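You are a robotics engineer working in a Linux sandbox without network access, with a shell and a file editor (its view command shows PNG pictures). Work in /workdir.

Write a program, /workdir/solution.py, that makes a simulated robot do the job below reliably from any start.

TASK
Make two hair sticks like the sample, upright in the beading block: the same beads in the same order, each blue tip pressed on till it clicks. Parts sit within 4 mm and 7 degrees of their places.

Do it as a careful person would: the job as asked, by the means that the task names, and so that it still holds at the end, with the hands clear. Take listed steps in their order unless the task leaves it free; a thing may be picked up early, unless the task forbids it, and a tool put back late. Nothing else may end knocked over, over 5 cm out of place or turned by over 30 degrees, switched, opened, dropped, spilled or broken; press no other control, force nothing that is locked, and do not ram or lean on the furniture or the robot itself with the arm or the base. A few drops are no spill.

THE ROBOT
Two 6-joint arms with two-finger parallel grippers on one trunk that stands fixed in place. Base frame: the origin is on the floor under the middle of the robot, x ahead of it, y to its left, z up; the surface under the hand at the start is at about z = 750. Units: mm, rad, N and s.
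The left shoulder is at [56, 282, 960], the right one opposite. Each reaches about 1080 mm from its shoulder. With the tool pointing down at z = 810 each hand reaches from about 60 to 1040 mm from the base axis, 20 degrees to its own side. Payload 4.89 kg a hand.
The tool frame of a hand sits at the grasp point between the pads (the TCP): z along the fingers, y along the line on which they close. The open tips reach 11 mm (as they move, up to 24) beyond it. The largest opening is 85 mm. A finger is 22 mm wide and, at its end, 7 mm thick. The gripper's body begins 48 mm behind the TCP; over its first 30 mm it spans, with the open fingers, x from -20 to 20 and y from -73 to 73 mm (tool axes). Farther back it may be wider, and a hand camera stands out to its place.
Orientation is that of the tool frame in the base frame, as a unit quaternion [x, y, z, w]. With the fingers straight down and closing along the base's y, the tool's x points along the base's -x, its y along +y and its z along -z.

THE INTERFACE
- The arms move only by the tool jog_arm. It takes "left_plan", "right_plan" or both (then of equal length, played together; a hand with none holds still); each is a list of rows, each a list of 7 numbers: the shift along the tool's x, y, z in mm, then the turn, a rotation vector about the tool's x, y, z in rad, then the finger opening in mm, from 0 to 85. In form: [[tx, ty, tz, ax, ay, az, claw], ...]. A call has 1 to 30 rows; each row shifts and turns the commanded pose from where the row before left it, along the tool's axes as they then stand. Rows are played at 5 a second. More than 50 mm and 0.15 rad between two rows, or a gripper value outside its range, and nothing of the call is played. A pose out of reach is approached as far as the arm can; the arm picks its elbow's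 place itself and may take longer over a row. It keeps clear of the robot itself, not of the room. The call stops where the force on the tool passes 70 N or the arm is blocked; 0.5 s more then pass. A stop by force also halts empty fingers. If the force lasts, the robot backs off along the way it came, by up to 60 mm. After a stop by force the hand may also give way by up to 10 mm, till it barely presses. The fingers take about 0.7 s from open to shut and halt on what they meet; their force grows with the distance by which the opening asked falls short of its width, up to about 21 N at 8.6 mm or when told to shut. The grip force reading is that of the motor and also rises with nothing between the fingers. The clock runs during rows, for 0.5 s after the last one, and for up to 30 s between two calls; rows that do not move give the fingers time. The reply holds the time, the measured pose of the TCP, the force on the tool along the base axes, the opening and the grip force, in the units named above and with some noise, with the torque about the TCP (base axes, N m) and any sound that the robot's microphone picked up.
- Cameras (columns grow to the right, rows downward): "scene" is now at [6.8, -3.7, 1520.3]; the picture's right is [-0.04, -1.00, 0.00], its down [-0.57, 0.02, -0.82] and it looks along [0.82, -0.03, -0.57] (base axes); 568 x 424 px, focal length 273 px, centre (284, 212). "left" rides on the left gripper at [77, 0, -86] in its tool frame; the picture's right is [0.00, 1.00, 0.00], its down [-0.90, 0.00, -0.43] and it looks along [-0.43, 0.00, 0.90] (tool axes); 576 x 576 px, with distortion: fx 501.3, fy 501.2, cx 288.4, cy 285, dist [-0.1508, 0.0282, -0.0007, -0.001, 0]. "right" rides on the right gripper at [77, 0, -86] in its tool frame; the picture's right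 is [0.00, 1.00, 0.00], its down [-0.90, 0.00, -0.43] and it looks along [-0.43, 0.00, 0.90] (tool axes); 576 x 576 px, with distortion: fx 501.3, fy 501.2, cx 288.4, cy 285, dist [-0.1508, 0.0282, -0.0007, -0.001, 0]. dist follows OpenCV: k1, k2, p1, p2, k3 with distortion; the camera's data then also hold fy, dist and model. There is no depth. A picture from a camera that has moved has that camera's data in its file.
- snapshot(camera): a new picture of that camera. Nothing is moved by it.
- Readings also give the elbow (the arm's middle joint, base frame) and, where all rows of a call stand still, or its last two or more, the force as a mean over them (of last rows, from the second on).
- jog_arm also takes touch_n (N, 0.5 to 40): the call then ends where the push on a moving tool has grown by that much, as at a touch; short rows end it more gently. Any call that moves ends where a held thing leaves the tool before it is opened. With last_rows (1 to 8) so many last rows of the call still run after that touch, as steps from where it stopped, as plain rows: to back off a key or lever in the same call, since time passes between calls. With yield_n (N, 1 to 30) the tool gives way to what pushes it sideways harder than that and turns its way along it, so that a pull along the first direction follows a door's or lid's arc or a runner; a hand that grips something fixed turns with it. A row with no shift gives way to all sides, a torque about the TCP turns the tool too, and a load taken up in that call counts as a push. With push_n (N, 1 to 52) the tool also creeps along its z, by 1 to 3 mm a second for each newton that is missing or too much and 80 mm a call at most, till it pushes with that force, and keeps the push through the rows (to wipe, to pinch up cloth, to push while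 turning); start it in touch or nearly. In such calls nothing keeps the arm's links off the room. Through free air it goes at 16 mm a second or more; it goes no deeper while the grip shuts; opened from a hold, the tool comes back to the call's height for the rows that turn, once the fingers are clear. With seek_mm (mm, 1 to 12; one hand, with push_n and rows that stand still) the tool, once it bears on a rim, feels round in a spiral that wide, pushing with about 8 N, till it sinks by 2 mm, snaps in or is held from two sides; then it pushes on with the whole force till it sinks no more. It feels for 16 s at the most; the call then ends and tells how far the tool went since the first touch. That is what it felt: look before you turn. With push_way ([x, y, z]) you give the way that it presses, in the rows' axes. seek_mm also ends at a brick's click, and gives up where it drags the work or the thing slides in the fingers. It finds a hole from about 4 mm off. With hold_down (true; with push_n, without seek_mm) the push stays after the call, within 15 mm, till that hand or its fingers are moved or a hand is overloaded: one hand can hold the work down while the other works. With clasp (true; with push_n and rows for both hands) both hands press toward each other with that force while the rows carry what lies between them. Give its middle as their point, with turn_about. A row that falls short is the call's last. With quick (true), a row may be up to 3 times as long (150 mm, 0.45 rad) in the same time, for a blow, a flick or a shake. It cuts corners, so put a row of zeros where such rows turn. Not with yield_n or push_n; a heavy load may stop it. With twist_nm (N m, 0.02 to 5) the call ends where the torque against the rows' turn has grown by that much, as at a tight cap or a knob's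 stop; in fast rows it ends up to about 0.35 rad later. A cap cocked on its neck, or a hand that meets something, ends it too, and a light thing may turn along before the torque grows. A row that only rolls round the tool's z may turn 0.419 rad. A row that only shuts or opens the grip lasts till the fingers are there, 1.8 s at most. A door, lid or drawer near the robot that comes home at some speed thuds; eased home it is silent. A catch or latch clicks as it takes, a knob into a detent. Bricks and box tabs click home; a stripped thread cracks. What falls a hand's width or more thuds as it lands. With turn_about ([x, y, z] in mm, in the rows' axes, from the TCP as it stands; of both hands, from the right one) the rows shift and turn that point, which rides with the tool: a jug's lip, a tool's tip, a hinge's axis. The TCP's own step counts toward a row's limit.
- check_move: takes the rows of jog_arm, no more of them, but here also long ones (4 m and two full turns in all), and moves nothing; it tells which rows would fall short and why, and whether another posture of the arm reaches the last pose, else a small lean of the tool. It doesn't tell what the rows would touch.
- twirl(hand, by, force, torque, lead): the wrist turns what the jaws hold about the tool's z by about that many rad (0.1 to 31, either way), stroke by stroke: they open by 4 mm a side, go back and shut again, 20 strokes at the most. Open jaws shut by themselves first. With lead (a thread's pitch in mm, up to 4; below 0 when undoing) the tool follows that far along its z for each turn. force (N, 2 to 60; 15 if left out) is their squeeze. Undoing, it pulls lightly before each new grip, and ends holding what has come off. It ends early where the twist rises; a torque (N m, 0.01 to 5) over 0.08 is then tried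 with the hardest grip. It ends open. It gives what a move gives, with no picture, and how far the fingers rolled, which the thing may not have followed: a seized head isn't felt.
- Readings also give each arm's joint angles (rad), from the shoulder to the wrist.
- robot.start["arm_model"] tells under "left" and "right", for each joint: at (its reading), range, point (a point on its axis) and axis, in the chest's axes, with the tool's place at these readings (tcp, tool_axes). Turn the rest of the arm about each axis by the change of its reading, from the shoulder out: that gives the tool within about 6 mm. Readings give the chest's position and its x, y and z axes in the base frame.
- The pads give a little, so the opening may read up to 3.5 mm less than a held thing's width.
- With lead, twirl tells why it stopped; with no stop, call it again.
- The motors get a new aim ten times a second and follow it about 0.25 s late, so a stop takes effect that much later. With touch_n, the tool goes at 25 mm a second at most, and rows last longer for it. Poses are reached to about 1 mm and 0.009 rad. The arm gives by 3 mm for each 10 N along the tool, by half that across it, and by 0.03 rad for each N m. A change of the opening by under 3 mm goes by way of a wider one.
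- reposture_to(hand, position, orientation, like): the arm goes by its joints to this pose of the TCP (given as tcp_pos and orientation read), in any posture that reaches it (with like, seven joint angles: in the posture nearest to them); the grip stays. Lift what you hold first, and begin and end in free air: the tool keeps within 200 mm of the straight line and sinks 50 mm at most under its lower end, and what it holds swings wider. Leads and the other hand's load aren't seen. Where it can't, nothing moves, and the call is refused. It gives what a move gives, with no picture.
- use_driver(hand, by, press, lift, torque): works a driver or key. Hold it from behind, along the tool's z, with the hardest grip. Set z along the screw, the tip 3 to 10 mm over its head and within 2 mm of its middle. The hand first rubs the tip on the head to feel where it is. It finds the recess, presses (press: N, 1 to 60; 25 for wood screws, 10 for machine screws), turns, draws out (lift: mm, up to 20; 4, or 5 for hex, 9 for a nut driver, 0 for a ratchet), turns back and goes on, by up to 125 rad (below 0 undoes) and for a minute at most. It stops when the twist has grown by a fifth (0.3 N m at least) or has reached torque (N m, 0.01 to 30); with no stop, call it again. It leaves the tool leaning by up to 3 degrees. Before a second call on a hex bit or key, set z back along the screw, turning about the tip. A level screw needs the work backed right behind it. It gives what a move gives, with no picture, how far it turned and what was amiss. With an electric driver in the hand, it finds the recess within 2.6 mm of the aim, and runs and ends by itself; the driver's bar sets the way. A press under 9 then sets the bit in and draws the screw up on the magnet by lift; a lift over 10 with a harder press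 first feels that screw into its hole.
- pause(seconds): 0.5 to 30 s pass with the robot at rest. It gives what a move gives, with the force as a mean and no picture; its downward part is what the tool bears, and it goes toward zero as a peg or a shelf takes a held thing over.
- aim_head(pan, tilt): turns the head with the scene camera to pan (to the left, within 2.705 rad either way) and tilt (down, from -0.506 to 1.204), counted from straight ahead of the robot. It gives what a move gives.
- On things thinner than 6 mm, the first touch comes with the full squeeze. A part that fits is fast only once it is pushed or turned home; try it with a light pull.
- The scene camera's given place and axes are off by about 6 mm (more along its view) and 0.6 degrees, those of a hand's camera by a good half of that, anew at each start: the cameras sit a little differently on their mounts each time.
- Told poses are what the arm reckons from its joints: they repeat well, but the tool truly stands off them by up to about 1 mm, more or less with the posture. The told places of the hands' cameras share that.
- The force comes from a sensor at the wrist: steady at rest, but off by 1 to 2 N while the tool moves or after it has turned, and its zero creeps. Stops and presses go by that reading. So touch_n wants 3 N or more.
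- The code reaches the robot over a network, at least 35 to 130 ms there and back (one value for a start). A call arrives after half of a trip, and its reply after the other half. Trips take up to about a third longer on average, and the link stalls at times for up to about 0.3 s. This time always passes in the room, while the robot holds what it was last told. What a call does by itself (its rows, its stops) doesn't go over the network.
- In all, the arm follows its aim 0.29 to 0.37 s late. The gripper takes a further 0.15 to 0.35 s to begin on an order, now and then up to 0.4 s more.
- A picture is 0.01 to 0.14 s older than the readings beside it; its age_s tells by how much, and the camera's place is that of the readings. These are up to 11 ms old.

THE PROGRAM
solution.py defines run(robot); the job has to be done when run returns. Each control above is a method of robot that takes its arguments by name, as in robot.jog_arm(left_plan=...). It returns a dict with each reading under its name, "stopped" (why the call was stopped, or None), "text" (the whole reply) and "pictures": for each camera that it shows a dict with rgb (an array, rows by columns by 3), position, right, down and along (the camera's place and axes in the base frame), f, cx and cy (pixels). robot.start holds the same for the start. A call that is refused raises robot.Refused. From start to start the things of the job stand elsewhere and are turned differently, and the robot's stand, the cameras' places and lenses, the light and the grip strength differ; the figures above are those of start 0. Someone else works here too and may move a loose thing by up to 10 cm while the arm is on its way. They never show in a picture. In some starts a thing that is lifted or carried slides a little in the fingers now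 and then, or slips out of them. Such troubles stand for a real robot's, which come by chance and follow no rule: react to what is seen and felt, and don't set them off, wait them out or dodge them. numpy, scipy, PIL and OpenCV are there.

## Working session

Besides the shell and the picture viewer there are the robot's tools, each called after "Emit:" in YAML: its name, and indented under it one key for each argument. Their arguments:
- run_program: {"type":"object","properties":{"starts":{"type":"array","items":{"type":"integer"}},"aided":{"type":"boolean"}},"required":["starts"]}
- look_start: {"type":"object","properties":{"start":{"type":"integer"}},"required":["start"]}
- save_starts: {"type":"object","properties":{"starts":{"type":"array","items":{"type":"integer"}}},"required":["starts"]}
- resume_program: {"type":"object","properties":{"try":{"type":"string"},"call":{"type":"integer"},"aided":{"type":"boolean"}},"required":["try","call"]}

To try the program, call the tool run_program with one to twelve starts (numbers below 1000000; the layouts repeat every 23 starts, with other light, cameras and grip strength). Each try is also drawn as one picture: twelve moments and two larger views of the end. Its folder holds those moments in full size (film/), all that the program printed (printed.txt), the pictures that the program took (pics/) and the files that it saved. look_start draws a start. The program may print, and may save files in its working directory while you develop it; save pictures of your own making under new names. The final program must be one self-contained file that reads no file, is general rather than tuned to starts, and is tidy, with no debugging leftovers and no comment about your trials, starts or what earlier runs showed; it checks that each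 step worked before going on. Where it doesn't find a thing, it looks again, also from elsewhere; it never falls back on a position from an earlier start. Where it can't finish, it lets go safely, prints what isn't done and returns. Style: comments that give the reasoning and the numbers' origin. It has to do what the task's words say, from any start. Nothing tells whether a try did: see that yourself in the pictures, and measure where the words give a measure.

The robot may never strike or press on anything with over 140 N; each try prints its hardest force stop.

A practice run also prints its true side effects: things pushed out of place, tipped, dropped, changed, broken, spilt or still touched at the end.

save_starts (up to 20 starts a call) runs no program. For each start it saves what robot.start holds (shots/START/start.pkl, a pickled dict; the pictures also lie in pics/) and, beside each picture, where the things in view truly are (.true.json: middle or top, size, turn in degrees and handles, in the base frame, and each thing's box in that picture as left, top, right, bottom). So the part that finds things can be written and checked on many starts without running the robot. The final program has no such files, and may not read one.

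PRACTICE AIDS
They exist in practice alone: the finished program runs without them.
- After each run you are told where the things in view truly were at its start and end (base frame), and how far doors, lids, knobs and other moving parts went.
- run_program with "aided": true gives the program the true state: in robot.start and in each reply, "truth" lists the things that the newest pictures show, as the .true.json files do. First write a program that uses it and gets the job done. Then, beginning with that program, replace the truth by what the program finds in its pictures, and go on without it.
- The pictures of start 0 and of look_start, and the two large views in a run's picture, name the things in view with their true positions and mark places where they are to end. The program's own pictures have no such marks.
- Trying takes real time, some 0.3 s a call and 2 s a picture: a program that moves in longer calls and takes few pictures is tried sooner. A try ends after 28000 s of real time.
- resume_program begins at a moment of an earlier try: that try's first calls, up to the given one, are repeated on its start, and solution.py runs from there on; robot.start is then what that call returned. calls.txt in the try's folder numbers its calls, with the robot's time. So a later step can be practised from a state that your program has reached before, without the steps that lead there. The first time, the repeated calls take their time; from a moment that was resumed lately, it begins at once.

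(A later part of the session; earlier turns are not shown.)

Emit:
run_program:
  starts: [208,209,212,213,214,217,219,222,223,224,227,228]

```text
start 208: the program ran to its end; ended at 1402 s after 713 calls; force stops 0; side effects: none; picture: runs/022_start208/film.png
truly, at the start (base frame, mm): hair stick middle [695.0, 100.0, 774.0], turned 0.0 degrees; barrel bead middle [745.0, 396.0, 759.0], turned 22.0 degrees; disc bead middle [827.0, 311.0, 763.0], turned 168.0 degrees; round bead middle [703.0, 296.0, 765.0], turned 29.0 degrees; hair stick middle [742.0, 100.0, 774.0], turned 0.0 degrees; barrel bead middle [652.0, -37.0, 759.0], turned -39.0 degrees; round bead middle [852.0, -106.0, 765.0], turned -32.0 degrees; small bead middle [676.0, 222.0, 764.0], turned 85.0 degrees; pointed tip middle [629.0, 91.0, 757.0], turned -48.0 degrees; pointed tip middle [773.0, -175.0, 760.0], turned 134.0 degrees; flat paint brush middle [705.0, 435.0, 754.0], turned -98.0 degrees; resin brush middle [748.0, 476.0, 753.0], turned -98.0 degrees; mixing dish middle [840.0, 400.0, 763.0], turned -60.0 degrees; yellow pendant middle [780.0, 660.0, 805.0], turned -90.0 degrees; wooden liner brush middle [715.0, -245.0, 753.0], turned 103.0 degrees; banding wheel middle [780.0, 660.0, 798.0], turned to -0.0 degrees (shut 0.0, open 360.0)
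truly, at the end (base frame, mm): hair stick middle [826.0, 140.0, 850.0], turned -39.0 degrees; barrel bead middle [827.0, 58.0, 883.0], turned -30.0 degrees; disc bead middle [827.0, 139.0, 895.0], turned -178.0 degrees; round bead middle [827.0, 58.0, 907.0], turned -5.0 degrees; small bead middle [827.0, 58.0, 921.0], turned 147.0 degrees; hair stick middle [826.0, 59.0, 850.0], turned -158.0 degrees; barrel bead middle [827.0, 139.0, 883.0], turned 72.0 degrees; disc bead middle [827.0, 59.0, 895.0], turned 179.0 degrees; round bead middle [827.0, 140.0, 907.0], turned 57.0 degrees; small bead middle [827.0, 139.0, 921.0], turned 104.0 degrees; pointed tip middle [827.0, 58.0, 937.0], turned -59.0 degrees; pointed tip middle [827.0, 140.0, 936.0], turned 157.0 degrees; polishing cloth middle [571.0, -555.0, 768.0], its own corners [[503.0, -480.0, 755.0], [485.0, -563.0, 756.0], [652.0, -577.0, 751.0], [612.0, -457.0, 751.0]], 24% lying open; painted t-shirt middle [553.0, 639.0, 782.0], its own corners (two of the hem, then the upper outer ends) [[474.0, 635.0, 751.0], [546.0, 643.0, 751.0], [602.0, 541.0, 751.0], [498.0, 716.0, 751.0]], the middle of its top edge [637.0, 617.0, 755.0], 20% lying open; flat paint brush middle [705.0, 435.0, 754.0], turned -98.0 degrees; resin brush middle [748.0, 476.0, 753.0], turned -98.0 degrees
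truly, parts that move: banding wheel turns from 0 (shut) to 360 (open) degrees: -0 at the start, -0 to -0 on the way, -0 at the end; curing lamp drawer slides from 0 (shut) to 100 (open) mm: 0 at the start, 0 to 0 on the way, 0 at the end; curing lamp button slides from 0 (shut) to 2 (open) mm: -0 at the start, -0 to -0 on the way, -0 at the end
[85] The sample, from the collar up: red bead, white bead, green bead, yellow bead
[116] Trying again: the yellow bead is no longer where it was.
[165] Trying again: the stick has slipped out of the fingers.
[190] Trying again: the left arm did not arrive: stopped in row 9 (left hand): the held thing left the tool; the commanded pose is now the measured one.
[212] Trying again: the fingers closed to 0.0 mm, which is not the stick.
[226] Trying again: the stick has slipped out of the fingers.
[403] Trying again: the right arm did not arrive: stopped in row 8 (right hand): the held thing left the tool; the commanded pose is now the measured one.
[713] Both hair sticks stand finished in the block.
[713] calls 713 cpu 314 13:15 13:55

start 209: the program ran to its end; ended at 1078 s after 565 calls; force stops 0; side effects: none; picture: runs/022_start209/film.png
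truly, at the start (base frame, mm): hair stick middle [695.0, 150.0, 774.0], turned 0.0 degrees; barrel bead middle [798.0, 248.0, 765.0], turned 109.0 degrees; disc bead middle [825.0, 345.0, 763.0], turned -75.0 degrees; round bead middle [854.0, 2.0, 765.0], turned -27.0 degrees; hair stick middle [742.0, 150.0, 774.0], turned 0.0 degrees; barrel bead middle [896.0, 228.0, 765.0], turned 130.0 degrees; disc bead middle [875.0, -53.0, 763.0], turned 72.0 degrees; round bead middle [681.0, -68.0, 765.0], turned -167.0 degrees; small bead middle [688.0, -22.0, 764.0], turned 12.0 degrees; pointed tip middle [652.0, 117.0, 757.0], turned -75.0 degrees; pointed tip middle [812.0, -20.0, 767.0], turned -134.0 degrees; wooden liner brush middle [715.0, -195.0, 753.0], turned 103.0 degrees; blue paint jar lid middle [825.0, -125.0, 785.0], turned -80.0 degrees; cotton bud middle [785.0, -210.0, 752.0], turned 70.0 degrees; blue paint jar middle [825.0, -125.0, 768.0], turned -80.0 degrees; flat paint brush middle [705.0, 485.0, 754.0], turned -98.0 degrees
truly, at the end (base frame, mm): hair stick middle [826.0, 189.0, 850.0], turned -39.0 degrees; barrel bead middle [827.0, 190.0, 883.0], turned 103.0 degrees; disc bead middle [826.0, 112.0, 895.0], turned -92.0 degrees; round bead middle [828.0, 189.0, 907.0], turned 14.0 degrees; small bead middle [826.0, 112.0, 921.0], turned -120.0 degrees; hair stick middle [825.0, 111.0, 850.0], turned -78.0 degrees; barrel bead middle [826.0, 112.0, 883.0], turned 162.0 degrees; disc bead middle [828.0, 190.0, 895.0], turned 53.0 degrees; round bead middle [826.0, 112.0, 907.0], turned -120.0 degrees; small bead middle [829.0, 189.0, 921.0], turned 67.0 degrees; pointed tip middle [828.0, 189.0, 936.0], turned -125.0 degrees; polishing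 cloth middle [571.0, -505.0, 768.0], its own corners [[503.0, -430.0, 755.0], [485.0, -513.0, 756.0], [652.0, -527.0, 751.0], [612.0, -407.0, 751.0]], 24% lying open; painted t-shirt middle [553.0, 689.0, 782.0], its own corners (two of the hem, then the upper outer ends) [[474.0, 685.0, 751.0], [546.0, 693.0, 751.0], [602.0, 591.0, 751.0], [498.0, 766.0, 751.0]], the middle of its top edge [637.0, 667.0, 755.0], 20% lying open; flat paint brush middle [705.0, 485.0, 754.0], turned -98.0 degrees; resin brush middle [738.0, 485.0, 753.0], turned -94.0 degrees
truly, parts that move: banding wheel turns from 0 (shut) to 360 (open) degrees: -0 at the start, -0 to -0 on the way, -0 at the end; curing lamp drawer slides from 0 (shut) to 100 (open) mm: 0 at the start, 0 to 0 on the way, 0 at the end
[85] The sample, from the collar up: red bead, white bead, green bead, yellow bead
[214] Trying again: the white bead is no longer where it was.
[565] Both hair sticks stand finished in the block.
[565] calls 565 cpu 214 13:14 13:46

start 212: the program ran to its end; ended at 1298 s after 667 calls; force stops 0; side effects: none; picture: runs/022_start212/film.png
truly, at the start (base frame, mm): hair stick middle [745.0, -49.0, 774.0], turned 0.0 degrees; barrel bead middle [807.0, 230.0, 759.0], turned 135.0 degrees; disc bead middle [798.0, -179.0, 763.0], turned -32.0 degrees; round bead middle [819.0, 112.0, 765.0], turned 28.0 degrees; small bead middle [739.0, 167.0, 764.0], turned 152.0 degrees; hair stick middle [792.0, -49.0, 774.0], turned 0.0 degrees; barrel bead middle [822.0, -4.0, 765.0], turned 177.0 degrees; disc bead middle [938.0, -215.0, 763.0], turned -13.0 degrees; round bead middle [740.0, -290.0, 757.0], turned 51.0 degrees; small bead middle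 [929.0, -166.0, 764.0], turned -16.0 degrees; pointed tip middle [793.0, 178.0, 767.0], turned 33.0 degrees; wooden liner brush middle [765.0, -395.0, 753.0], turned 103.0 degrees; flat paint brush middle [755.0, 285.0, 754.0], turned -98.0 degrees; painted t-shirt middle [603.0, 489.0, 782.0], its own corners (two of the hem, then the upper outer ends) [[524.0, 485.0, 751.0], [596.0, 493.0, 751.0], [652.0, 391.0, 751.0], [548.0, 566.0, 751.0]], the middle of its top edge [687.0, 467.0, 755.0], 20% lying open; resin brush middle [788.0, 285.0, 753.0], turned -94.0 degrees
truly, at the end (base frame, mm): hair stick middle [875.0, -11.0, 850.0], turned 51.0 degrees; barrel bead middle [877.0, -90.0, 883.0], turned -11.0 degrees; disc bead middle [875.0, -12.0, 895.0], turned -61.0 degrees; round bead middle [877.0, -89.0, 907.0], turned 13.0 degrees; small bead middle [874.0, -12.0, 921.0], turned 141.0 degrees; hair stick middle [876.0, -90.0, 850.0], turned -45.0 degrees; disc bead middle [877.0, -89.0, 895.0], turned -5.0 degrees; round bead middle [875.0, -12.0, 907.0], turned 121.0 degrees; small bead middle [877.0, -89.0, 921.0], turned -5.0 degrees; pointed tip middle [877.0, -90.0, 936.0], turned 18.0 degrees; painted t-shirt middle [603.0, 489.0, 782.0], its own corners (two of the hem, then the upper outer ends) [[524.0, 485.0, 751.0], [596.0, 493.0, 751.0], [652.0, 391.0, 751.0], [548.0, 566.0, 751.0]], the middle of its top edge [687.0, 467.0, 755.0], 20% lying open
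truly, parts that move: banding wheel turns from 0 (shut) to 360 (open) degrees: -0 at the start, -0 to -0 on the way, -0 at the end; curing lamp button slides from 0 (shut) to 2 (open) mm: -0 at the start, -0 to -0 on the way, -0 at the end
[94] The sample, from the collar up: red bead, white bead, green bead, yellow bead
[164] Trying again: the right arm did not arrive: stopped in row 12 (right hand): the held thing left the tool; the commanded pose is now the measured one.
[189] Trying again: the left arm did not arrive: stopped in row 21 (left hand): the held thing left the tool; the commanded pose is now the measured one.
[261] Trying again: the red bead is no longer where it was.
[412] Trying again: the right arm did not arrive: stopped in row 9 (right hand): the held thing left the tool; the commanded pose is now the measured one.
[667] Both hair sticks stand finished in the block.
[667] calls 667 cpu 266 13:14 13:52

start 213: the program ran to its end; ended at 1127 s after 571 calls; force stops 0; side effects: none; picture: runs/022_start213/film.png
truly, at the start (base frame, mm): hair stick middle [745.0, -50.0, 774.0], turned 0.0 degrees; barrel bead middle [749.0, -160.0, 765.0], turned -89.0 degrees; disc bead middle [958.0, -21.0, 763.0], turned 65.0 degrees; small bead middle [789.0, 150.0, 764.0], turned 172.0 degrees; hair stick middle [792.0, -50.0, 774.0], turned 0.0 degrees; barrel bead middle [726.0, -320.0, 757.0], turned -69.0 degrees; disc bead middle [729.0, 116.0, 763.0], turned 36.0 degrees; round bead middle [772.0, -255.0, 765.0], turned 163.0 degrees; pointed tip middle [791.0, 109.0, 767.0], turned -47.0 degrees; pointed tip middle [916.0, -240.0, 767.0], turned -46.0 degrees; wooden liner brush middle [765.0, -395.0, 753.0], turned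 103.0 degrees; flat paint brush middle [755.0, 285.0, 754.0], turned -98.0 degrees; resin brush middle [788.0, 285.0, 753.0], turned -94.0 degrees; cotton bud middle [835.0, -410.0, 752.0], turned 70.0 degrees; blue paint jar lid middle [875.0, -325.0, 785.0], turned -80.0 degrees; blue paint jar middle [875.0, -325.0, 768.0], turned -80.0 degrees
truly, at the end (base frame, mm): hair stick middle [875.0, -10.0, 850.0], turned -19.0 degrees; barrel bead middle [874.0, -92.0, 883.0], turned -138.0 degrees; disc bead middle [874.0, -92.0, 895.0], turned 32.0 degrees; round bead middle [874.0, -92.0, 907.0], turned -133.0 degrees; small bead middle [875.0, -11.0, 921.0], turned -139.0 degrees; hair stick middle [874.0, -91.0, 850.0], turned -42.0 degrees; barrel bead middle [876.0, -10.0, 883.0], turned 100.0 degrees; disc bead middle [875.0, -10.0, 895.0], turned 28.0 degrees; round bead middle [875.0, -11.0, 907.0], turned 132.0 degrees; painted t-shirt middle [603.0, 489.0, 782.0], its own corners (two of the hem, then the upper outer ends) [[524.0, 485.0, 751.0], [596.0, 493.0, 751.0], [652.0, 391.0, 751.0], [548.0, 566.0, 751.0]], the middle of its top edge [687.0, 467.0, 755.0], 20% lying open
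truly, parts that move: banding wheel turns from 0 (shut) to 360 (open) degrees: -0 at the start, -0 to -0 on the way, -0 at the end; curing lamp button slides from 0 (shut) to 2 (open) mm: -0 at the start, -0 to -0 on the way, -0 at the end
[109] The sample, from the collar up: red bead, white bead, green bead, yellow bead
[571] Both hair sticks stand finished in the block.
[571] calls 571 cpu 235 13:13 13:47

start 214: the program ran to its end; ended at 1048 s after 550 calls; force stops 0; side effects: none; picture: runs/022_start214/film.png
truly, at the start (base frame, mm): hair stick middle [795.0, 150.0, 774.0], turned 0.0 degrees; barrel bead middle [932.0, 365.0, 765.0], turned 25.0 degrees; disc bead middle [759.0, 81.0, 760.0], turned -17.0 degrees; round bead middle [860.0, 14.0, 765.0], turned -170.0 degrees; small bead middle [767.0, 430.0, 756.0], turned -147.0 degrees; hair stick middle [842.0, 150.0, 774.0], turned 0.0 degrees; barrel bead middle [942.0, 11.0, 765.0], turned 103.0 degrees; small bead middle [870.0, -147.0, 756.0], turned -50.0 degrees; pointed tip middle [744.0, 33.0, 757.0], turned -58.0 degrees; pointed tip middle [833.0, -102.0, 757.0], turned 155.0 degrees; wooden liner brush middle [815.0, -195.0, 753.0], turned 103.0 degrees; cotton bud middle [885.0, -210.0, 752.0], turned 70.0 degrees; blue paint jar lid middle [925.0, -125.0, 785.0], turned -80.0 degrees; cotton bud middle [908.0, -235.0, 752.0], turned 81.0 degrees; blue paint jar middle [925.0, -125.0, 768.0], turned -80.0 degrees; necklace middle [922.0, -312.0, 752.0], turned -90.0 degrees
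truly, at the end (base frame, mm): hair stick middle [925.0, 190.0, 850.0], turned 23.0 degrees; barrel bead middle [925.0, 190.0, 883.0], turned 51.0 degrees; disc bead middle [924.0, 112.0, 895.0], turned 76.0 degrees; round bead middle [925.0, 190.0, 907.0], turned 177.0 degrees; small bead middle [923.0, 113.0, 921.0], turned -80.0 degrees; hair stick middle [924.0, 111.0, 850.0], turned 14.0 degrees; barrel bead middle [923.0, 112.0, 883.0], turned 111.0 degrees; disc bead middle [925.0, 190.0, 895.0], turned 94.0 degrees; round bead middle [923.0, 112.0, 907.0], turned -6.0 degrees; small bead middle [925.0, 190.0, 921.0], turned 39.0 degrees; pointed tip middle [926.0, 190.0, 936.0], turned -48.0 degrees; polishing cloth middle [671.0, -505.0, 768.0], its own corners [[603.0, -430.0, 755.0], [585.0, -513.0, 756.0], [752.0, -527.0, 751.0], [712.0, -407.0, 751.0]], 24% lying open
truly, parts that move: banding wheel turns from 0 (shut) to 360 (open) degrees: -0 at the start, -0 to -0 on the way, -0 at the end
[85] The sample, from the collar up: red bead, white bead, green bead, yellow bead
[550] Both hair sticks stand finished in the block.
[550] calls 550 cpu 195 13:13 13:45

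start 217: the program ran to its end; ended at 1111 s after 577 calls; force stops 0; side effects: none; picture: runs/022_start217/film.png
truly, at the start (base frame, mm): hair stick middle [745.0, 51.0, 774.0], turned 0.0 degrees; barrel bead middle [725.0, 312.0, 757.0], turned 154.0 degrees; disc bead middle [722.0, 237.0, 763.0], turned 165.0 degrees; round bead middle [868.0, 231.0, 765.0], turned 141.0 degrees; small bead middle [792.0, 271.0, 764.0], turned -42.0 degrees; hair stick middle [792.0, 51.0, 774.0], turned 0.0 degrees; barrel bead middle [900.0, -200.0, 759.0], turned 146.0 degrees; disc bead middle [915.0, -74.0, 763.0], turned -9.0 degrees; small bead middle [950.0, -105.0, 764.0], turned -6.0 degrees; pointed tip middle [786.0, 161.0, 767.0], turned -147.0 degrees; wooden liner brush middle [765.0, -295.0, 753.0], turned 103.0 degrees; flat paint brush middle [755.0, 385.0, 754.0], turned -98.0 degrees; resin brush middle [788.0, 385.0, 753.0], turned -94.0 degrees; cotton bud middle [835.0, -310.0, 752.0], turned 70.0 degrees; mixing dish middle [890.0, 350.0, 763.0], turned -60.0 degrees; blue paint jar lid middle [875.0, -225.0, 785.0], turned -80.0 degrees
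truly, at the end (base frame, mm): hair stick middle [875.0, 90.0, 850.0], turned 3.0 degrees; barrel bead middle [877.0, 8.0, 883.0], turned 112.0 degrees; disc bead middle [876.0, 90.0, 895.0], turned 92.0 degrees; round bead middle [876.0, 90.0, 907.0], turned 123.0 degrees; small bead middle [877.0, 9.0, 921.0], turned 3.0 degrees; hair stick middle [876.0, 9.0, 850.0], turned -25.0 degrees; barrel bead middle [876.0, 90.0, 883.0], turned 93.0 degrees; disc bead middle [877.0, 8.0, 895.0], turned 3.0 degrees; round bead middle [877.0, 8.0, 907.0], turned 50.0 degrees; small bead middle [876.0, 90.0, 921.0], turned 9.0 degrees; pointed tip middle [877.0, 8.0, 936.0], turned -119.0 degrees; pointed tip middle [876.0, 90.0, 936.0], turned -137.0 degrees; painted t-shirt middle [603.0, 589.0, 782.0], its own corners (two of the hem, then the upper outer ends) [[524.0, 585.0, 751.0], [596.0, 593.0, 751.0], [652.0, 491.0, 751.0], [548.0, 666.0, 751.0]], the middle of its top edge [687.0, 567.0, 755.0], 20% lying open; polishing cloth middle [621.0, -605.0, 768.0], its own corners [[553.0, -530.0, 755.0], [535.0, -613.0, 756.0], [703.0, -626.0, 751.0], [662.0, -507.0, 751.0]], 24% lying open; flat paint brush middle [755.0, 385.0, 754.0], turned -98.0 degrees
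truly, parts that move: curing lamp drawer slides from 0 (shut) to 100 (open) mm: 0 at the start, 0 to 0 on the way, 0 at the end
[92] The sample, from the collar up: red bead, white bead, green bead, yellow bead
[229] Trying again: the fingers closed to 0.0 mm, which is not the white bead.
[577] Both hair sticks stand finished in the block.
[577] calls 577 cpu 219 13:15 13:48

start 219: the program ran to its end; ended at 1166 s after 607 calls; force stops 0; side effects: none; picture: runs/022_start219/film.png
truly, at the start (base frame, mm): hair stick middle [695.0, 150.0, 774.0], turned 0.0 degrees; barrel bead middle [802.0, 343.0, 765.0], turned 106.0 degrees; disc bead middle [751.0, 365.0, 763.0], turned -109.0 degrees; round bead middle [731.0, 27.0, 765.0], turned -78.0 degrees; small bead middle [907.0, 128.0, 764.0], turned 2.0 degrees; hair stick middle [742.0, 150.0, 774.0], turned 0.0 degrees; disc bead middle [737.0, -47.0, 763.0], turned -141.0 degrees; small bead middle [699.0, -29.0, 764.0], turned 78.0 degrees; pointed tip middle [622.0, 190.0, 757.0], turned -123.0 degrees; pointed tip middle [677.0, -73.0, 767.0], turned -145.0 degrees; wooden liner brush middle [715.0, -195.0, 753.0], turned 103.0 degrees; cotton bud middle [785.0, -210.0, 752.0], turned 70.0 degrees; flat paint brush middle [705.0, 485.0, 754.0], turned -98.0 degrees; blue paint jar lid middle [825.0, -125.0, 785.0], turned -80.0 degrees; cotton bud middle [808.0, -235.0, 752.0], turned 81.0 degrees; resin brush middle [738.0, 485.0, 753.0], turned -94.0 degrees
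truly, at the end (base frame, mm): hair stick middle [825.0, 111.0, 850.0], turned -55.0 degrees; pointed tip middle [677.0, -73.0, 767.0], turned -145.0 degrees; polishing cloth middle [571.0, -505.0, 768.0], its own corners [[503.0, -430.0, 755.0], [485.0, -513.0, 756.0], [652.0, -527.0, 751.0], [612.0, -407.0, 751.0]], 24% lying open; painted t-shirt middle [553.0, 689.0, 782.0], its own corners (two of the hem, then the upper outer ends) [[474.0, 685.0, 751.0], [546.0, 693.0, 751.0], [602.0, 591.0, 751.0], [498.0, 766.0, 751.0]], the middle of its top edge [637.0, 667.0, 755.0], 20% lying open; flat paint brush middle [705.0, 485.0, 754.0], turned -98.0 degrees; resin brush middle [738.0, 485.0, 753.0], turned -94.0 degrees
truly, parts that move: curing lamp button slides from 0 (shut) to 2 (open) mm: -0 at the start, -0 to -0 on the way, -0 at the end; banding wheel turns from 0 (shut) to 360 (open) degrees: -0 at the start, -0 to -0 on the way, -0 at the end; curing lamp drawer slides from 0 (shut) to 100 (open) mm: 0 at the start, 0 to 0 on the way, 0 at the end; hair dryer switch slides from 0 (shut) to 24 (open) mm: -0 at the start, -0 to -0 on the way, -0 at the end; red jewellery box lid turns from 0 (shut) to 105 (open) degrees: -0 at the start, -0 to -0 on the way, -0 at the end
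[85] The sample, from the collar up: red bead, white bead, green bead, yellow bead
[102] Trying again: the left arm did not arrive: stopped in row 11 (left hand): the held thing left the tool; the commanded pose is now the measured one.
[607] Not done: the left hair stick: no loose yellow bead is to be seen.
[607] calls 607 cpu 219 13:13 13:51

start 222: the program ran to its end; ended at 1024 s after 543 calls; force stops 0; side effects: none; picture: runs/022_start222/film.png
truly, at the start (base frame, mm): hair stick middle [695.0, 0.0, 774.0], turned 0.0 degrees; barrel bead middle [813.0, 179.0, 765.0], turned 112.0 degrees; disc bead middle [677.0, -136.0, 763.0], turned 47.0 degrees; round bead middle [765.0, 248.0, 758.0], turned 70.0 degrees; small bead middle [701.0, 208.0, 764.0], turned -103.0 degrees; hair stick middle [742.0, 0.0, 774.0], turned 0.0 degrees; barrel bead middle [846.0, -162.0, 765.0], turned -56.0 degrees; disc bead middle [674.0, -179.0, 763.0], turned 6.0 degrees; round bead middle [790.0, -225.0, 765.0], turned 93.0 degrees; pointed tip middle [735.0, 119.0, 767.0], turned 100.0 degrees; pointed tip middle [894.0, -136.0, 767.0], turned 83.0 degrees; wooden liner brush middle [715.0, -345.0, 753.0], turned 103.0 degrees; blue paint jar lid middle [825.0, -275.0, 785.0], turned -80.0 degrees; cotton bud middle [785.0, -360.0, 752.0], turned 70.0 degrees; blue paint jar middle [825.0, -275.0, 768.0], turned -80.0 degrees; cotton bud middle [808.0, -385.0, 752.0], turned 81.0 degrees
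truly, at the end (base frame, mm): hair stick middle [826.0, 40.0, 850.0], turned -15.0 degrees; barrel bead middle [827.0, 40.0, 883.0], turned 103.0 degrees; disc bead middle [828.0, -40.0, 895.0], turned 28.0 degrees; round bead middle [828.0, 40.0, 907.0], turned -49.0 degrees; small bead middle [828.0, 40.0, 921.0], turned -45.0 degrees; hair stick middle [826.0, -40.0, 850.0], turned -50.0 degrees; barrel bead middle [827.0, -40.0, 883.0], turned -71.0 degrees; disc bead middle [828.0, 40.0, 895.0], turned 180.0 degrees; round bead middle [828.0, -40.0, 907.0], turned 72.0 degrees; small bead middle [828.0, -40.0, 921.0], turned 125.0 degrees; pointed tip middle [828.0, 40.0, 936.0], turned 90.0 degrees; pointed tip middle [828.0, -40.0, 936.0], turned 89.0 degrees; painted t-shirt middle [553.0, 539.0, 782.0], its own corners (two of the hem, then the upper outer ends) [[474.0, 535.0, 751.0], [546.0, 543.0, 751.0], [602.0, 441.0, 751.0], [498.0, 616.0, 751.0]], the middle of its top edge [637.0, 517.0, 755.0], 20% lying open; polishing cloth middle [571.0, -655.0, 768.0], its own corners [[503.0, -580.0, 755.0], [484.0, -663.0, 756.0], [652.0, -677.0, 751.0], [612.0, -557.0, 751.0]], 24% lying open; flat paint brush middle [705.0, 335.0, 754.0], turned -98.0 degrees; wooden liner brush middle [715.0, -345.0, 753.0], turned 103.0 degrees
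truly, parts that move: banding wheel turns from 0 (shut) to 360 (open) degrees: -0 at the start, -0 to -0 on the way, -0 at the end; curing lamp button slides from 0 (shut) to 2 (open) mm: -0 at the start, -0 to -0 on the way, -0 at the end; curing lamp drawer slides from 0 (shut) to 100 (open) mm: 0 at the start, 0 to 0 on the way, 0 at the end
[93] The sample, from the collar up: red bead, white bead, green bead, yellow bead
[486] Trying again: the blue tip is no longer where it was.
[543] Both hair sticks stand finished in the block.
[543] calls 543 cpu 209 13:15 13:46

start 223: the program ran to its end; ended at 1310 s after 695 calls; force stops 0; side effects: none; picture: runs/022_start223/film.png
truly, at the start (base frame, mm): hair stick middle [695.0, 0.0, 774.0], turned 0.0 degrees; barrel bead middle [705.0, 224.0, 765.0], turned -163.0 degrees; disc bead middle [894.0, 37.0, 763.0], turned -2.0 degrees; round bead middle [755.0, 243.0, 757.0], turned 166.0 degrees; hair stick middle [742.0, 0.0, 774.0], turned 0.0 degrees; barrel bead middle [762.0, -269.0, 757.0], turned 48.0 degrees; disc bead middle [689.0, -194.0, 763.0], turned 119.0 degrees; round bead middle [878.0, -152.0, 765.0], turned -167.0 degrees; small bead middle [831.0, -168.0, 764.0], turned -62.0 degrees; pointed tip middle [804.0, 189.0, 767.0], turned 28.0 degrees; pointed tip middle [709.0, 181.0, 767.0], turned -22.0 degrees; wooden liner brush middle [715.0, -345.0, 753.0], turned 103.0 degrees; blue paint jar lid middle [825.0, -275.0, 785.0], turned -80.0 degrees; cotton bud middle [785.0, -360.0, 752.0], turned 70.0 degrees; blue paint jar middle [825.0, -275.0, 768.0], turned -80.0 degrees; cotton bud middle [808.0, -385.0, 752.0], turned 81.0 degrees
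truly, at the end (base frame, mm): hair stick middle [826.0, 38.0, 850.0], turned -21.0 degrees; barrel bead middle [824.0, -42.0, 883.0], turned 172.0 degrees; disc bead middle [156.0, -107.0, 51.0], turned -97.0 degrees; round bead middle [755.0, 243.0, 757.0], turned 166.0 degrees; small bead middle [824.0, -43.0, 921.0], turned -8.0 degrees; hair stick middle [824.0, -41.0, 850.0], turned -43.0 degrees; barrel bead middle [826.0, 38.0, 883.0], turned -124.0 degrees; disc bead middle [824.0, -42.0, 895.0], turned 73.0 degrees; round bead middle [824.0, -42.0, 907.0], turned -163.0 degrees; small bead middle [831.0, -168.0, 764.0], turned -62.0 degrees; pointed tip middle [804.0, 189.0, 767.0], turned 28.0 degrees; pointed tip middle [824.0, -43.0, 936.0], turned -31.0 degrees; painted t-shirt middle [553.0, 539.0, 782.0], its own corners (two of the hem, then the upper outer ends) [[474.0, 535.0, 751.0], [546.0, 543.0, 751.0], [602.0, 441.0, 751.0], [498.0, 616.0, 751.0]], the middle of its top edge [637.0, 517.0, 755.0], 20% lying open; polishing cloth middle [571.0, -655.0, 768.0], its own corners [[503.0, -580.0, 755.0], [484.0, -663.0, 756.0], [652.0, -677.0, 751.0], [612.0, -557.0, 751.0]], 24% lying open; flat paint brush middle [705.0, 335.0, 754.0], turned -98.0 degrees; wooden liner brush middle [715.0, -345.0, 753.0], turned 103.0 degrees
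truly, parts that move: banding wheel turns from 0 (shut) to 360 (open) degrees: -0 at the start, -0 to -0 on the way, -0 at the end; curing lamp button slides from 0 (shut) to 2 (open) mm: -0 at the start, -0 to -0 on the way, -0 at the end; hair dryer switch slides from 0 (shut) to 24 (open) mm: -0 at the start, -0 to -0 on the way, -0 at the end; curing lamp drawer slides from 0 (shut) to 100 (open) mm: 0 at the start, 0 to 0 on the way, 0 at the end
[91] The sample, from the collar up: red bead, white bead, green bead, yellow bead
[231] Trying again: the left arm did not arrive: stopped in row 8 (left hand): the held thing left the tool; the commanded pose is now the measured one.
[695] Not done: the left hair stick: no loose white bead is to be seen.
[695] calls 695 cpu 268 13:14 13:56

start 224: the program ran to its end; ended at 1161 s after 596 calls; force stops 0; side effects: none; picture: runs/022_start224/film.png
truly, at the start (base frame, mm): hair stick middle [745.0, -50.0, 774.0], turned 0.0 degrees; barrel bead middle [876.0, 81.0, 765.0], turned 100.0 degrees; disc bead middle [945.0, -193.0, 763.0], turned 119.0 degrees; round bead middle [792.0, 156.0, 765.0], turned -51.0 degrees; small bead middle [736.0, 168.0, 764.0], turned 156.0 degrees; hair stick middle [792.0, -50.0, 774.0], turned 0.0 degrees; barrel bead middle [948.0, -78.0, 765.0], turned -41.0 degrees; disc bead middle [951.0, -271.0, 763.0], turned 126.0 degrees; round bead middle [720.0, -234.0, 765.0], turned -158.0 degrees; small bead middle [827.0, 95.0, 764.0], turned 105.0 degrees; pointed tip middle [761.0, -176.0, 767.0], turned -65.0 degrees; pointed tip middle [864.0, -274.0, 767.0], turned -10.0 degrees; painted t-shirt middle [603.0, 489.0, 782.0], its own corners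 (two of the hem, then the upper outer ends) [[524.0, 485.0, 751.0], [596.0, 493.0, 751.0], [652.0, 391.0, 751.0], [548.0, 566.0, 751.0]], the middle of its top edge [687.0, 467.0, 755.0], 20% lying open; flat paint brush middle [755.0, 285.0, 754.0], turned -98.0 degrees; resin brush middle [788.0, 285.0, 753.0], turned -94.0 degrees
truly, at the end (base frame, mm): hair stick middle [876.0, -91.0, 850.0], turned -34.0 degrees; barrel bead middle [877.0, -11.0, 883.0], turned 95.0 degrees; disc bead middle [877.0, -10.0, 895.0], turned 139.0 degrees; round bead middle [878.0, -11.0, 907.0], turned -59.0 degrees; small bead middle [879.0, -11.0, 921.0], turned -129.0 degrees; hair stick middle [876.0, -10.0, 850.0], turned -13.0 degrees; barrel bead middle [876.0, -91.0, 883.0], turned -77.0 degrees; disc bead middle [876.0, -91.0, 895.0], turned 148.0 degrees; round bead middle [877.0, -91.0, 907.0], turned 119.0 degrees; small bead middle [877.0, -91.0, 921.0], turned 141.0 degrees; painted t-shirt middle [603.0, 489.0, 782.0], its own corners (two of the hem, then the upper outer ends) [[524.0, 485.0, 751.0], [596.0, 493.0, 751.0], [652.0, 391.0, 751.0], [548.0, 566.0, 751.0]], the middle of its top edge [687.0, 467.0, 755.0], 20% lying open
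truly, parts that move: banding wheel turns from 0 (shut) to 360 (open) degrees: -0 at the start, -0 to -0 on the way, -0 at the end; curing lamp button slides from 0 (shut) to 2 (open) mm: -0 at the start, -0 to -0 on the way, -0 at the end
[110] The sample, from the collar up: red bead, white bead, green bead, yellow bead
[149] Trying again: the right arm did not arrive: stopped in row 11 (right hand): the held thing left the tool; the commanded pose is now the measured one.
[596] Both hair sticks stand finished in the block.
[596] calls 596 cpu 234 13:15 13:49

start 227: the program ran to its end; ended at 1231 s after 599 calls; force stops 0; side effects: none; picture: runs/022_start227/film.png
truly, at the start (base frame, mm): hair stick middle [745.0, 1.0, 774.0], turned 0.0 degrees; barrel bead middle [794.0, 194.0, 765.0], turned 5.0 degrees; disc bead middle [749.0, 129.0, 763.0], turned -82.0 degrees; round bead middle [818.0, 139.0, 765.0], turned 1.0 degrees; small bead middle [722.0, 246.0, 756.0], turned -174.0 degrees; hair stick middle [792.0, 1.0, 774.0], turned 0.0 degrees; barrel bead middle [763.0, -280.0, 757.0], turned 112.0 degrees; disc bead middle [875.0, 112.0, 763.0], turned 137.0 degrees; round bead middle [680.0, -176.0, 757.0], turned 69.0 degrees; small bead middle [863.0, -126.0, 764.0], turned 158.0 degrees; pointed tip middle [959.0, 78.0, 767.0], turned -104.0 degrees; wooden liner brush middle [765.0, -345.0, 753.0], turned 103.0 degrees; cotton bud middle [835.0, -360.0, 752.0], turned 70.0 degrees; cotton bud middle [858.0, -385.0, 752.0], turned 81.0 degrees; blue paint jar lid middle [875.0, -275.0, 785.0], turned -80.0 degrees; necklace middle [872.0, -462.0, 752.0], turned -90.0 degrees
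truly, at the end (base frame, mm): hair stick middle [876.0, 41.0, 850.0], turned -6.0 degrees; barrel bead middle [874.0, -38.0, 883.0], turned -11.0 degrees; disc bead middle [877.0, 41.0, 895.0], turned -78.0 degrees; round bead middle [873.0, -38.0, 907.0], turned -12.0 degrees; small bead middle [877.0, 41.0, 921.0], turned -147.0 degrees; hair stick middle [874.0, -39.0, 850.0], turned -47.0 degrees; barrel bead middle [877.0, 41.0, 883.0], turned -88.0 degrees; disc bead middle [873.0, -38.0, 895.0], turned 120.0 degrees; round bead middle [877.0, 42.0, 907.0], turned -22.0 degrees; small bead middle [873.0, -38.0, 921.0], turned 151.0 degrees; pointed tip middle [877.0, 42.0, 936.0], turned 7.0 degrees; painted t-shirt middle [603.0, 539.0, 782.0], its own corners (two of the hem, then the upper outer ends) [[524.0, 535.0, 751.0], [596.0, 543.0, 751.0], [652.0, 441.0, 751.0], [548.0, 616.0, 751.0]], the middle of its top edge [687.0, 517.0, 755.0], 20% lying open; polishing cloth middle [621.0, -655.0, 768.0], its own corners [[553.0, -580.0, 755.0], [535.0, -663.0, 756.0], [703.0, -676.0, 751.0], [662.0, -557.0, 751.0]], 24% lying open
truly, parts that move: banding wheel turns from 0 (shut) to 360 (open) degrees: -0 at the start, -0 to -0 on the way, -0 at the end; curing lamp button slides from 0 (shut) to 2 (open) mm: -0 at the start, -0 to -0 on the way, -0 at the end
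[93] The sample, from the collar up: red bead, white bead, green bead, yellow bead
[599] Both hair sticks stand finished in the block.
[599] calls 599 cpu 245 13:13 13:50

start 228: the program ran to its end; ended at 1202 s after 622 calls; force stops 0; side effects: none; picture: runs/022_start228/film.png
truly, at the start (base frame, mm): hair stick middle [695.0, 101.0, 774.0], turned 0.0 degrees; barrel bead middle [704.0, 341.0, 759.0], turned 7.0 degrees; disc bead middle [778.0, 205.0, 763.0], turned -55.0 degrees; round bead middle [837.0, 313.0, 765.0], turned -89.0 degrees; small bead middle [770.0, 38.0, 764.0], turned -85.0 degrees; hair stick middle [742.0, 101.0, 774.0], turned 0.0 degrees; barrel bead middle [780.0, -146.0, 757.0], turned 140.0 degrees; disc bead middle [677.0, -166.0, 755.0], turned 140.0 degrees; round bead middle [827.0, -46.0, 765.0], turned -173.0 degrees; small bead middle [816.0, 5.0, 764.0], turned -62.0 degrees; pointed tip middle [716.0, 280.0, 767.0], turned -48.0 degrees; pointed tip middle [896.0, -128.0, 767.0], turned 149.0 degrees; flat paint brush middle [705.0, 435.0, 754.0], turned -99.0 degrees; resin brush middle [738.0, 435.0, 753.0], turned -94.0 degrees; painted t-shirt middle [553.0, 639.0, 782.0], its own corners (two of the hem, then the upper outer ends) [[474.0, 635.0, 751.0], [546.0, 643.0, 751.0], [602.0, 541.0, 751.0], [498.0, 716.0, 751.0]], the middle of its top edge [637.0, 617.0, 755.0], 20% lying open; mixing dish middle [840.0, 400.0, 763.0], turned -60.0 degrees
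truly, at the end (base frame, mm): hair stick middle [826.0, 140.0, 850.0], turned -42.0 degrees; barrel bead middle [827.0, 140.0, 883.0], turned -180.0 degrees; disc bead middle [828.0, 140.0, 895.0], turned -53.0 degrees; round bead middle [828.0, 140.0, 907.0], turned -111.0 degrees; small bead middle [828.0, 140.0, 921.0], turned -107.0 degrees; hair stick middle [825.0, 60.0, 850.0], turned -70.0 degrees; barrel bead middle [825.0, 60.0, 883.0], turned -101.0 degrees; disc bead middle [825.0, 60.0, 895.0], turned 144.0 degrees; round bead middle [825.0, 60.0, 907.0], turned -171.0 degrees; small bead middle [825.0, 60.0, 921.0], turned -72.0 degrees; pointed tip middle [828.0, 140.0, 936.0], turned 169.0 degrees; polishing cloth middle [571.0, -555.0, 768.0], its own corners [[503.0, -480.0, 755.0], [485.0, -563.0, 756.0], [653.0, -576.0, 751.0], [612.0, -457.0, 751.0]], 24% lying open; painted t-shirt middle [553.0, 639.0, 782.0], its own corners (two of the hem, then the upper outer ends) [[474.0, 635.0, 751.0], [546.0, 643.0, 751.0], [602.0, 541.0, 751.0], [498.0, 716.0, 751.0]], the middle of its top edge [637.0, 617.0, 755.0], 20% lying open; flat paint brush middle [705.0, 435.0, 754.0], turned -99.0 degrees; resin brush middle [738.0, 435.0, 753.0], turned -94.0 degrees
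[85] The sample, from the collar up: red bead, white bead, green bead, yellow bead
[163] Trying again: the red bead is no longer where it was.
[291] Trying again: the left arm did not arrive: stopped in row 11 (left hand): the held thing left the tool; the commanded pose is now the measured one.
[414] Trying again: the red bead is no longer where it was.
[622] Both hair sticks stand finished in the block.
[622] calls 622 cpu 240 13:14 13:50
```

```bash
cd /workdir; cat dev/tr.sh; cat dev/rec.py; ls runs/022_start219 | head; W=200 dev/tr.sh 022_start219 80 130
```

```text
#!/bin/bash
# tr.sh RUN from to [grep]
grep '^\[' /workdir/runs/$1/trace.txt | sed 's/ guess.*//; s/  */ /g; s/ [0-9.]*s$//; s/\(\.[0-9]\)[0-9]\( [-0-9. ]*\] a=\)/\1\2/; s/ (left hand).*//; s/ (right hand).*//; s/insist\///' | awk -F'[][]' -v a=$2 -v b=$3 '$2>=a && $2<=b' | grep -E "${4:-.}" | cut -c1-${W:-190}


# ---- development recorder and tracer (not part of the final program)
import pickle as _pickle, time as _time, traceback as _tb, sys as _sys
np.set_printoptions(precision=2,suppress=True,linewidth=200)
_T=[]
def _say(*a): _T.append('[%d] '%len(_R.log)+' '.join(str(x) for x in a))
_N={'red bead':'barrel bead','white bead':'disc bead','green bead':'round bead','yellow bead':'small bead','blue tip':'pointed tip','stick':'hair stick'}
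def _err(x):
    e=next((e for e in _R.log[::-1] if e[0]=='snapshot'),None)
    if not e or not e[3].get('truth'): return ''
    t=e[3]['truth']; t=t.get('things',[]) if isinstance(t,dict) else t; c,a=x.centre,x.axis
    if norm(c)<200: arm=[m for m in _ARMS if m.name==e[2]['camera']][0]; c,a=arm.position+arm.axes@c,arm.axes@a
    t=[y for y in t if y['name']==_N.get(x.kind.name) and 'centre' in y]
    if not t: return ''
    y=min(t,key=lambda y:norm(c-y['centre'])); return f" ERR={(c-y['centre']).round(1)} tilt {np.degrees(np.arccos(np.clip(a[2],-1,1))):.0f}/{y.get('tilt')}"
_ARMS=[]; _ai=Arm.__init__
def _ai2(s,*a): _ai(s,*a); _ARMS.append(s)
Arm.__init__=_ai2
def _f(x):
    if isinstance(x,Part): return f'{x.kind.name} c={x.centre} a={x.axis} cl={x.clarity:.2f} cr={x.credit:.2f}'+_err(x)
    if isinstance(x,Grasp): return f'{x.arm.name} p={x.position} z={x.axes[:,2]} y={x.axes[:,1]} open={x.opening} final={x.final} held={x.held.centre} {x.held.axis}'
    if isinstance(x,Delivery): return f'z={x.axes[:,2]} depth={x.depth:.0f}'
    if isinstance(x,Kind): return x.name
    if isinstance(x,(tuple,list)): return '('+'; '.join(_f(y) for y in x)+')'
    return f'{x:.2f}' if isinstance(x,float) else str(x)
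def _trace(owner,name,extra=None):
    f=owner[name] if isinstance(owner,dict) else getattr(owner,name)
    def g(*a,**k):
        t=_time.process_time()
        try: r=f(*a,**k)
        except Setback as e: _say(name,'SETBACK',e); raise
        _say(name,_f(r),extra(*a) if extra else '','%.1fs'%(_time.process_time()-t)); return r
    if isinstance(owner,dict): owner[name]=g
    else: setattr(owner,name,g)
for _n in 'plan_grasp fit_held fit_pin sight_mouth read_stick solve_mount set_down line_up fit_upright_tip has_arrived slide_in press_home refind'.split(): _trace(globals(),_n)
_trace(globals(),'lower',lambda a,*r:f'F={a.force} stopped={a.reply["stopped"]}')
_p0=take_hold
def take_hold(*a):
    g=_p0(*a); _say('pick',f'gap={g.arm.gap} held={g.arm.held.centre}'); return g
_print=print
def print(*a): _say('PRINT',*a); _print('[%d]'%len(_R.log),*a)
_trace(Bench,'examine',lambda b,g:'guess '+_f(g))
_trace(Bench,'survey',lambda b:'\n   '+'\n   '.join(_f(p) for p in b.loose))
_pg=plan_grasp; _dumps=[]
def plan_grasp(arms,terrain,part,station,st):
    g=_pg(arms,terrain,part,station,st)
    if (g is None or not g.final) and len(_dumps)<8:
        _dumps.append(1); np.savez_compressed('plan%d.npz'%len(_R.log),h=terrain.heights,sh=st.heights,kind=part.kind.name,c=part.centre,a=part.axis,hole=station.hole,built=[k.name for k in station.built])
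    return g
class Rec:
    def __init__(s,robot):
        s._r=robot; s.start=robot.start; s.Refused=robot.Refused; s.log=[]
    def __getattr__(s,n):
        f=getattr(s._r,n)
        def g(**k):
            d=f(**k); fr=_sys._getframe(1); st=[]
            while fr and fr.f_code.co_name!='run': st.append(fr.f_code.co_name); fr=fr.f_back
            s.log.append((n,'/'.join(x for x in st[::-1] if x!='g'),k,{a:b if a!='pictures' else {c:{u:v for u,v in p.items() if u!='rgb'} for c,p in b.items()} for a,b in d.items()}))
            if d.get('stopped') and 'touch' not in d['stopped']: _say('STOPPED',s.log[-1][1],d['stopped'])
            if 'heard' in d.get('text',''): _say('HEARD',s.log[-1][1],[l for l in d['text'].splitlines() if 'heard' in l])
            return d
        return g
_run=run
def run(robot):
    global _R
    _R=robot=Rec(robot); t=_time.process_time(); w=_time.strftime('%H:%M')
    try: _run(robot)
    except BaseException: print(_tb.format_exc()[-1500:])
    finally:
        print('calls',len(robot.log),'cpu %.0f'%(_time.process_time()-t),w,_time.strftime('%H:%M'))
        open('trace.txt','w').write('\n'.join(_T)+'\n')
        _pickle.dump((robot.log,{a:b for a,b in robot.start.items() if a!='pictures'},{a.name:(a.mount,a.balance) for a in _ARMS}),open('log.pkl','wb'))
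calls.txt
film
film.png
log.pkl
pics
printed.txt
solution.py
trace.txt
[85] fit_upright_tip blue tip c=[884.5 299.23 937.38] a=[0. 0. 1.] cl=2.82 cr=0.78
[85] read_stick (blue tip c=[884.5 299.23 937.38] a=[0. 0. 1.] cl=2.82 cr=0.78; (red bead; white bead; green bead; yellow bead))
[85] PRINT The sample, from the collar up: red bead, white bead, green bead, yellow bead
[85] plan_grasp left p=[851.61 23.61 784.79] z=[ 0.45 0.42 -0.79] y=[ 0.69 -0.72 0. ] open=32.0 final=True held=[-6. -0. 19.84] [ 0.66 0. -0.75]
[85] plan_grasp right p=[895.36 72.42 785.38] z=[-0.01 0.72 -0.69] y=[ 1. -0.02 -0.03] open=30.0 final=True held=[-7. 0. 20.91] [ 0.75 -0. -0.67]
[85] plan_grasp left p=[908.59 131.13 785.84] z=[-0.18 -0.47 -0.87] y=[-0.92 0.4 -0.03] open=27.0 final=True held=[-7. -0. 20.97] [ 0.51 0. -0.86]
[91] examine yellow bead c=[907.3 127.3 764. ] a=[0. 0. 1.] cl=3.10 cr=0.85
[91] plan_grasp left p=[902.9 126.87 785.66] z=[ 0.5 0.06 -0.87] y=[ 0.11 -0.99 0. ] open=27.0 final=True held=[-7. -0. 20.97] [ 0.5 0. -0.87]
[95] refind yellow bead c=[907.0 127.29 764. ] a=[0. 0. 1.] cl=3.26 cr=0.91
[98] pick gap=14.7 held=[-7.22 -0. 20.79]
[100] fit_held yellow bead c=[-7.4 -0.12 21.18] a=[ 0.52 -0.01 -0.85] cl=3.90 cr=0.00
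[101] fit_held yellow bead c=[-7.4 -0.1 21.09] a=[ 0.52 -0.02 -0.86] cl=4.02 cr=0.00
[102] STOPPED make_sticks/bring_forward/set_down/travel/play stopped in row 11
[102] set_down SETBACK the left arm did not arrive: stopped in row 11
[102] PRINT Trying again: the left arm did not arrive: stopped in row 11
[103] HEARD make_sticks/bring_forward/note_loss/let_go/set_claw/settle/play ['heard: thud']
[110] plan_grasp left p=[851.61 23.61 784.79] z=[ 0.45 0.42 -0.79] y=[ 0.69 -0.72 0. ] open=32.0 final=True held=[-6. -0. 19.84] [ 0.66 0. -0.75]
[110] plan_grasp right p=[895.36 72.42 785.38] z=[-0.01 0.72 -0.69] y=[ 1. -0.02 -0.03] open=30.0 final=True held=[-7. 0. 20.91] [ 0.75 -0. -0.67]
[116] examine stick c=[741.7 149.72 772.66] a=[ 0. -1. 0.] cl=1.50 cr=0.65
[116] plan_grasp left p=[739.01 122.31 793.38] z=[ 0.1 0.62 -0.78] y=[0.99 0. 0.13] open=25.6 final=True held=[ 8.73 0. 33.35] [-0.79 -0. -0.62]
[119] refind stick c=[741.7 149.8 772.66] a=[ 0. -1. 0.] cl=1.18 cr=0.78
[122] pick gap=13.7 held=[ 9.32 0. 32.82]
[124] fit_held stick c=[ 9.4 0.17 32.84] a=[-0.79 -0.02 -0.61] cl=1.52 cr=0.00
[128] sight_mouth [825.97 107.38 810. ]
[128] fit_held stick c=[ 9.5 -0.11 32.85] a=[-0.79 -0. -0.61] cl=1.83 cr=0.00
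```

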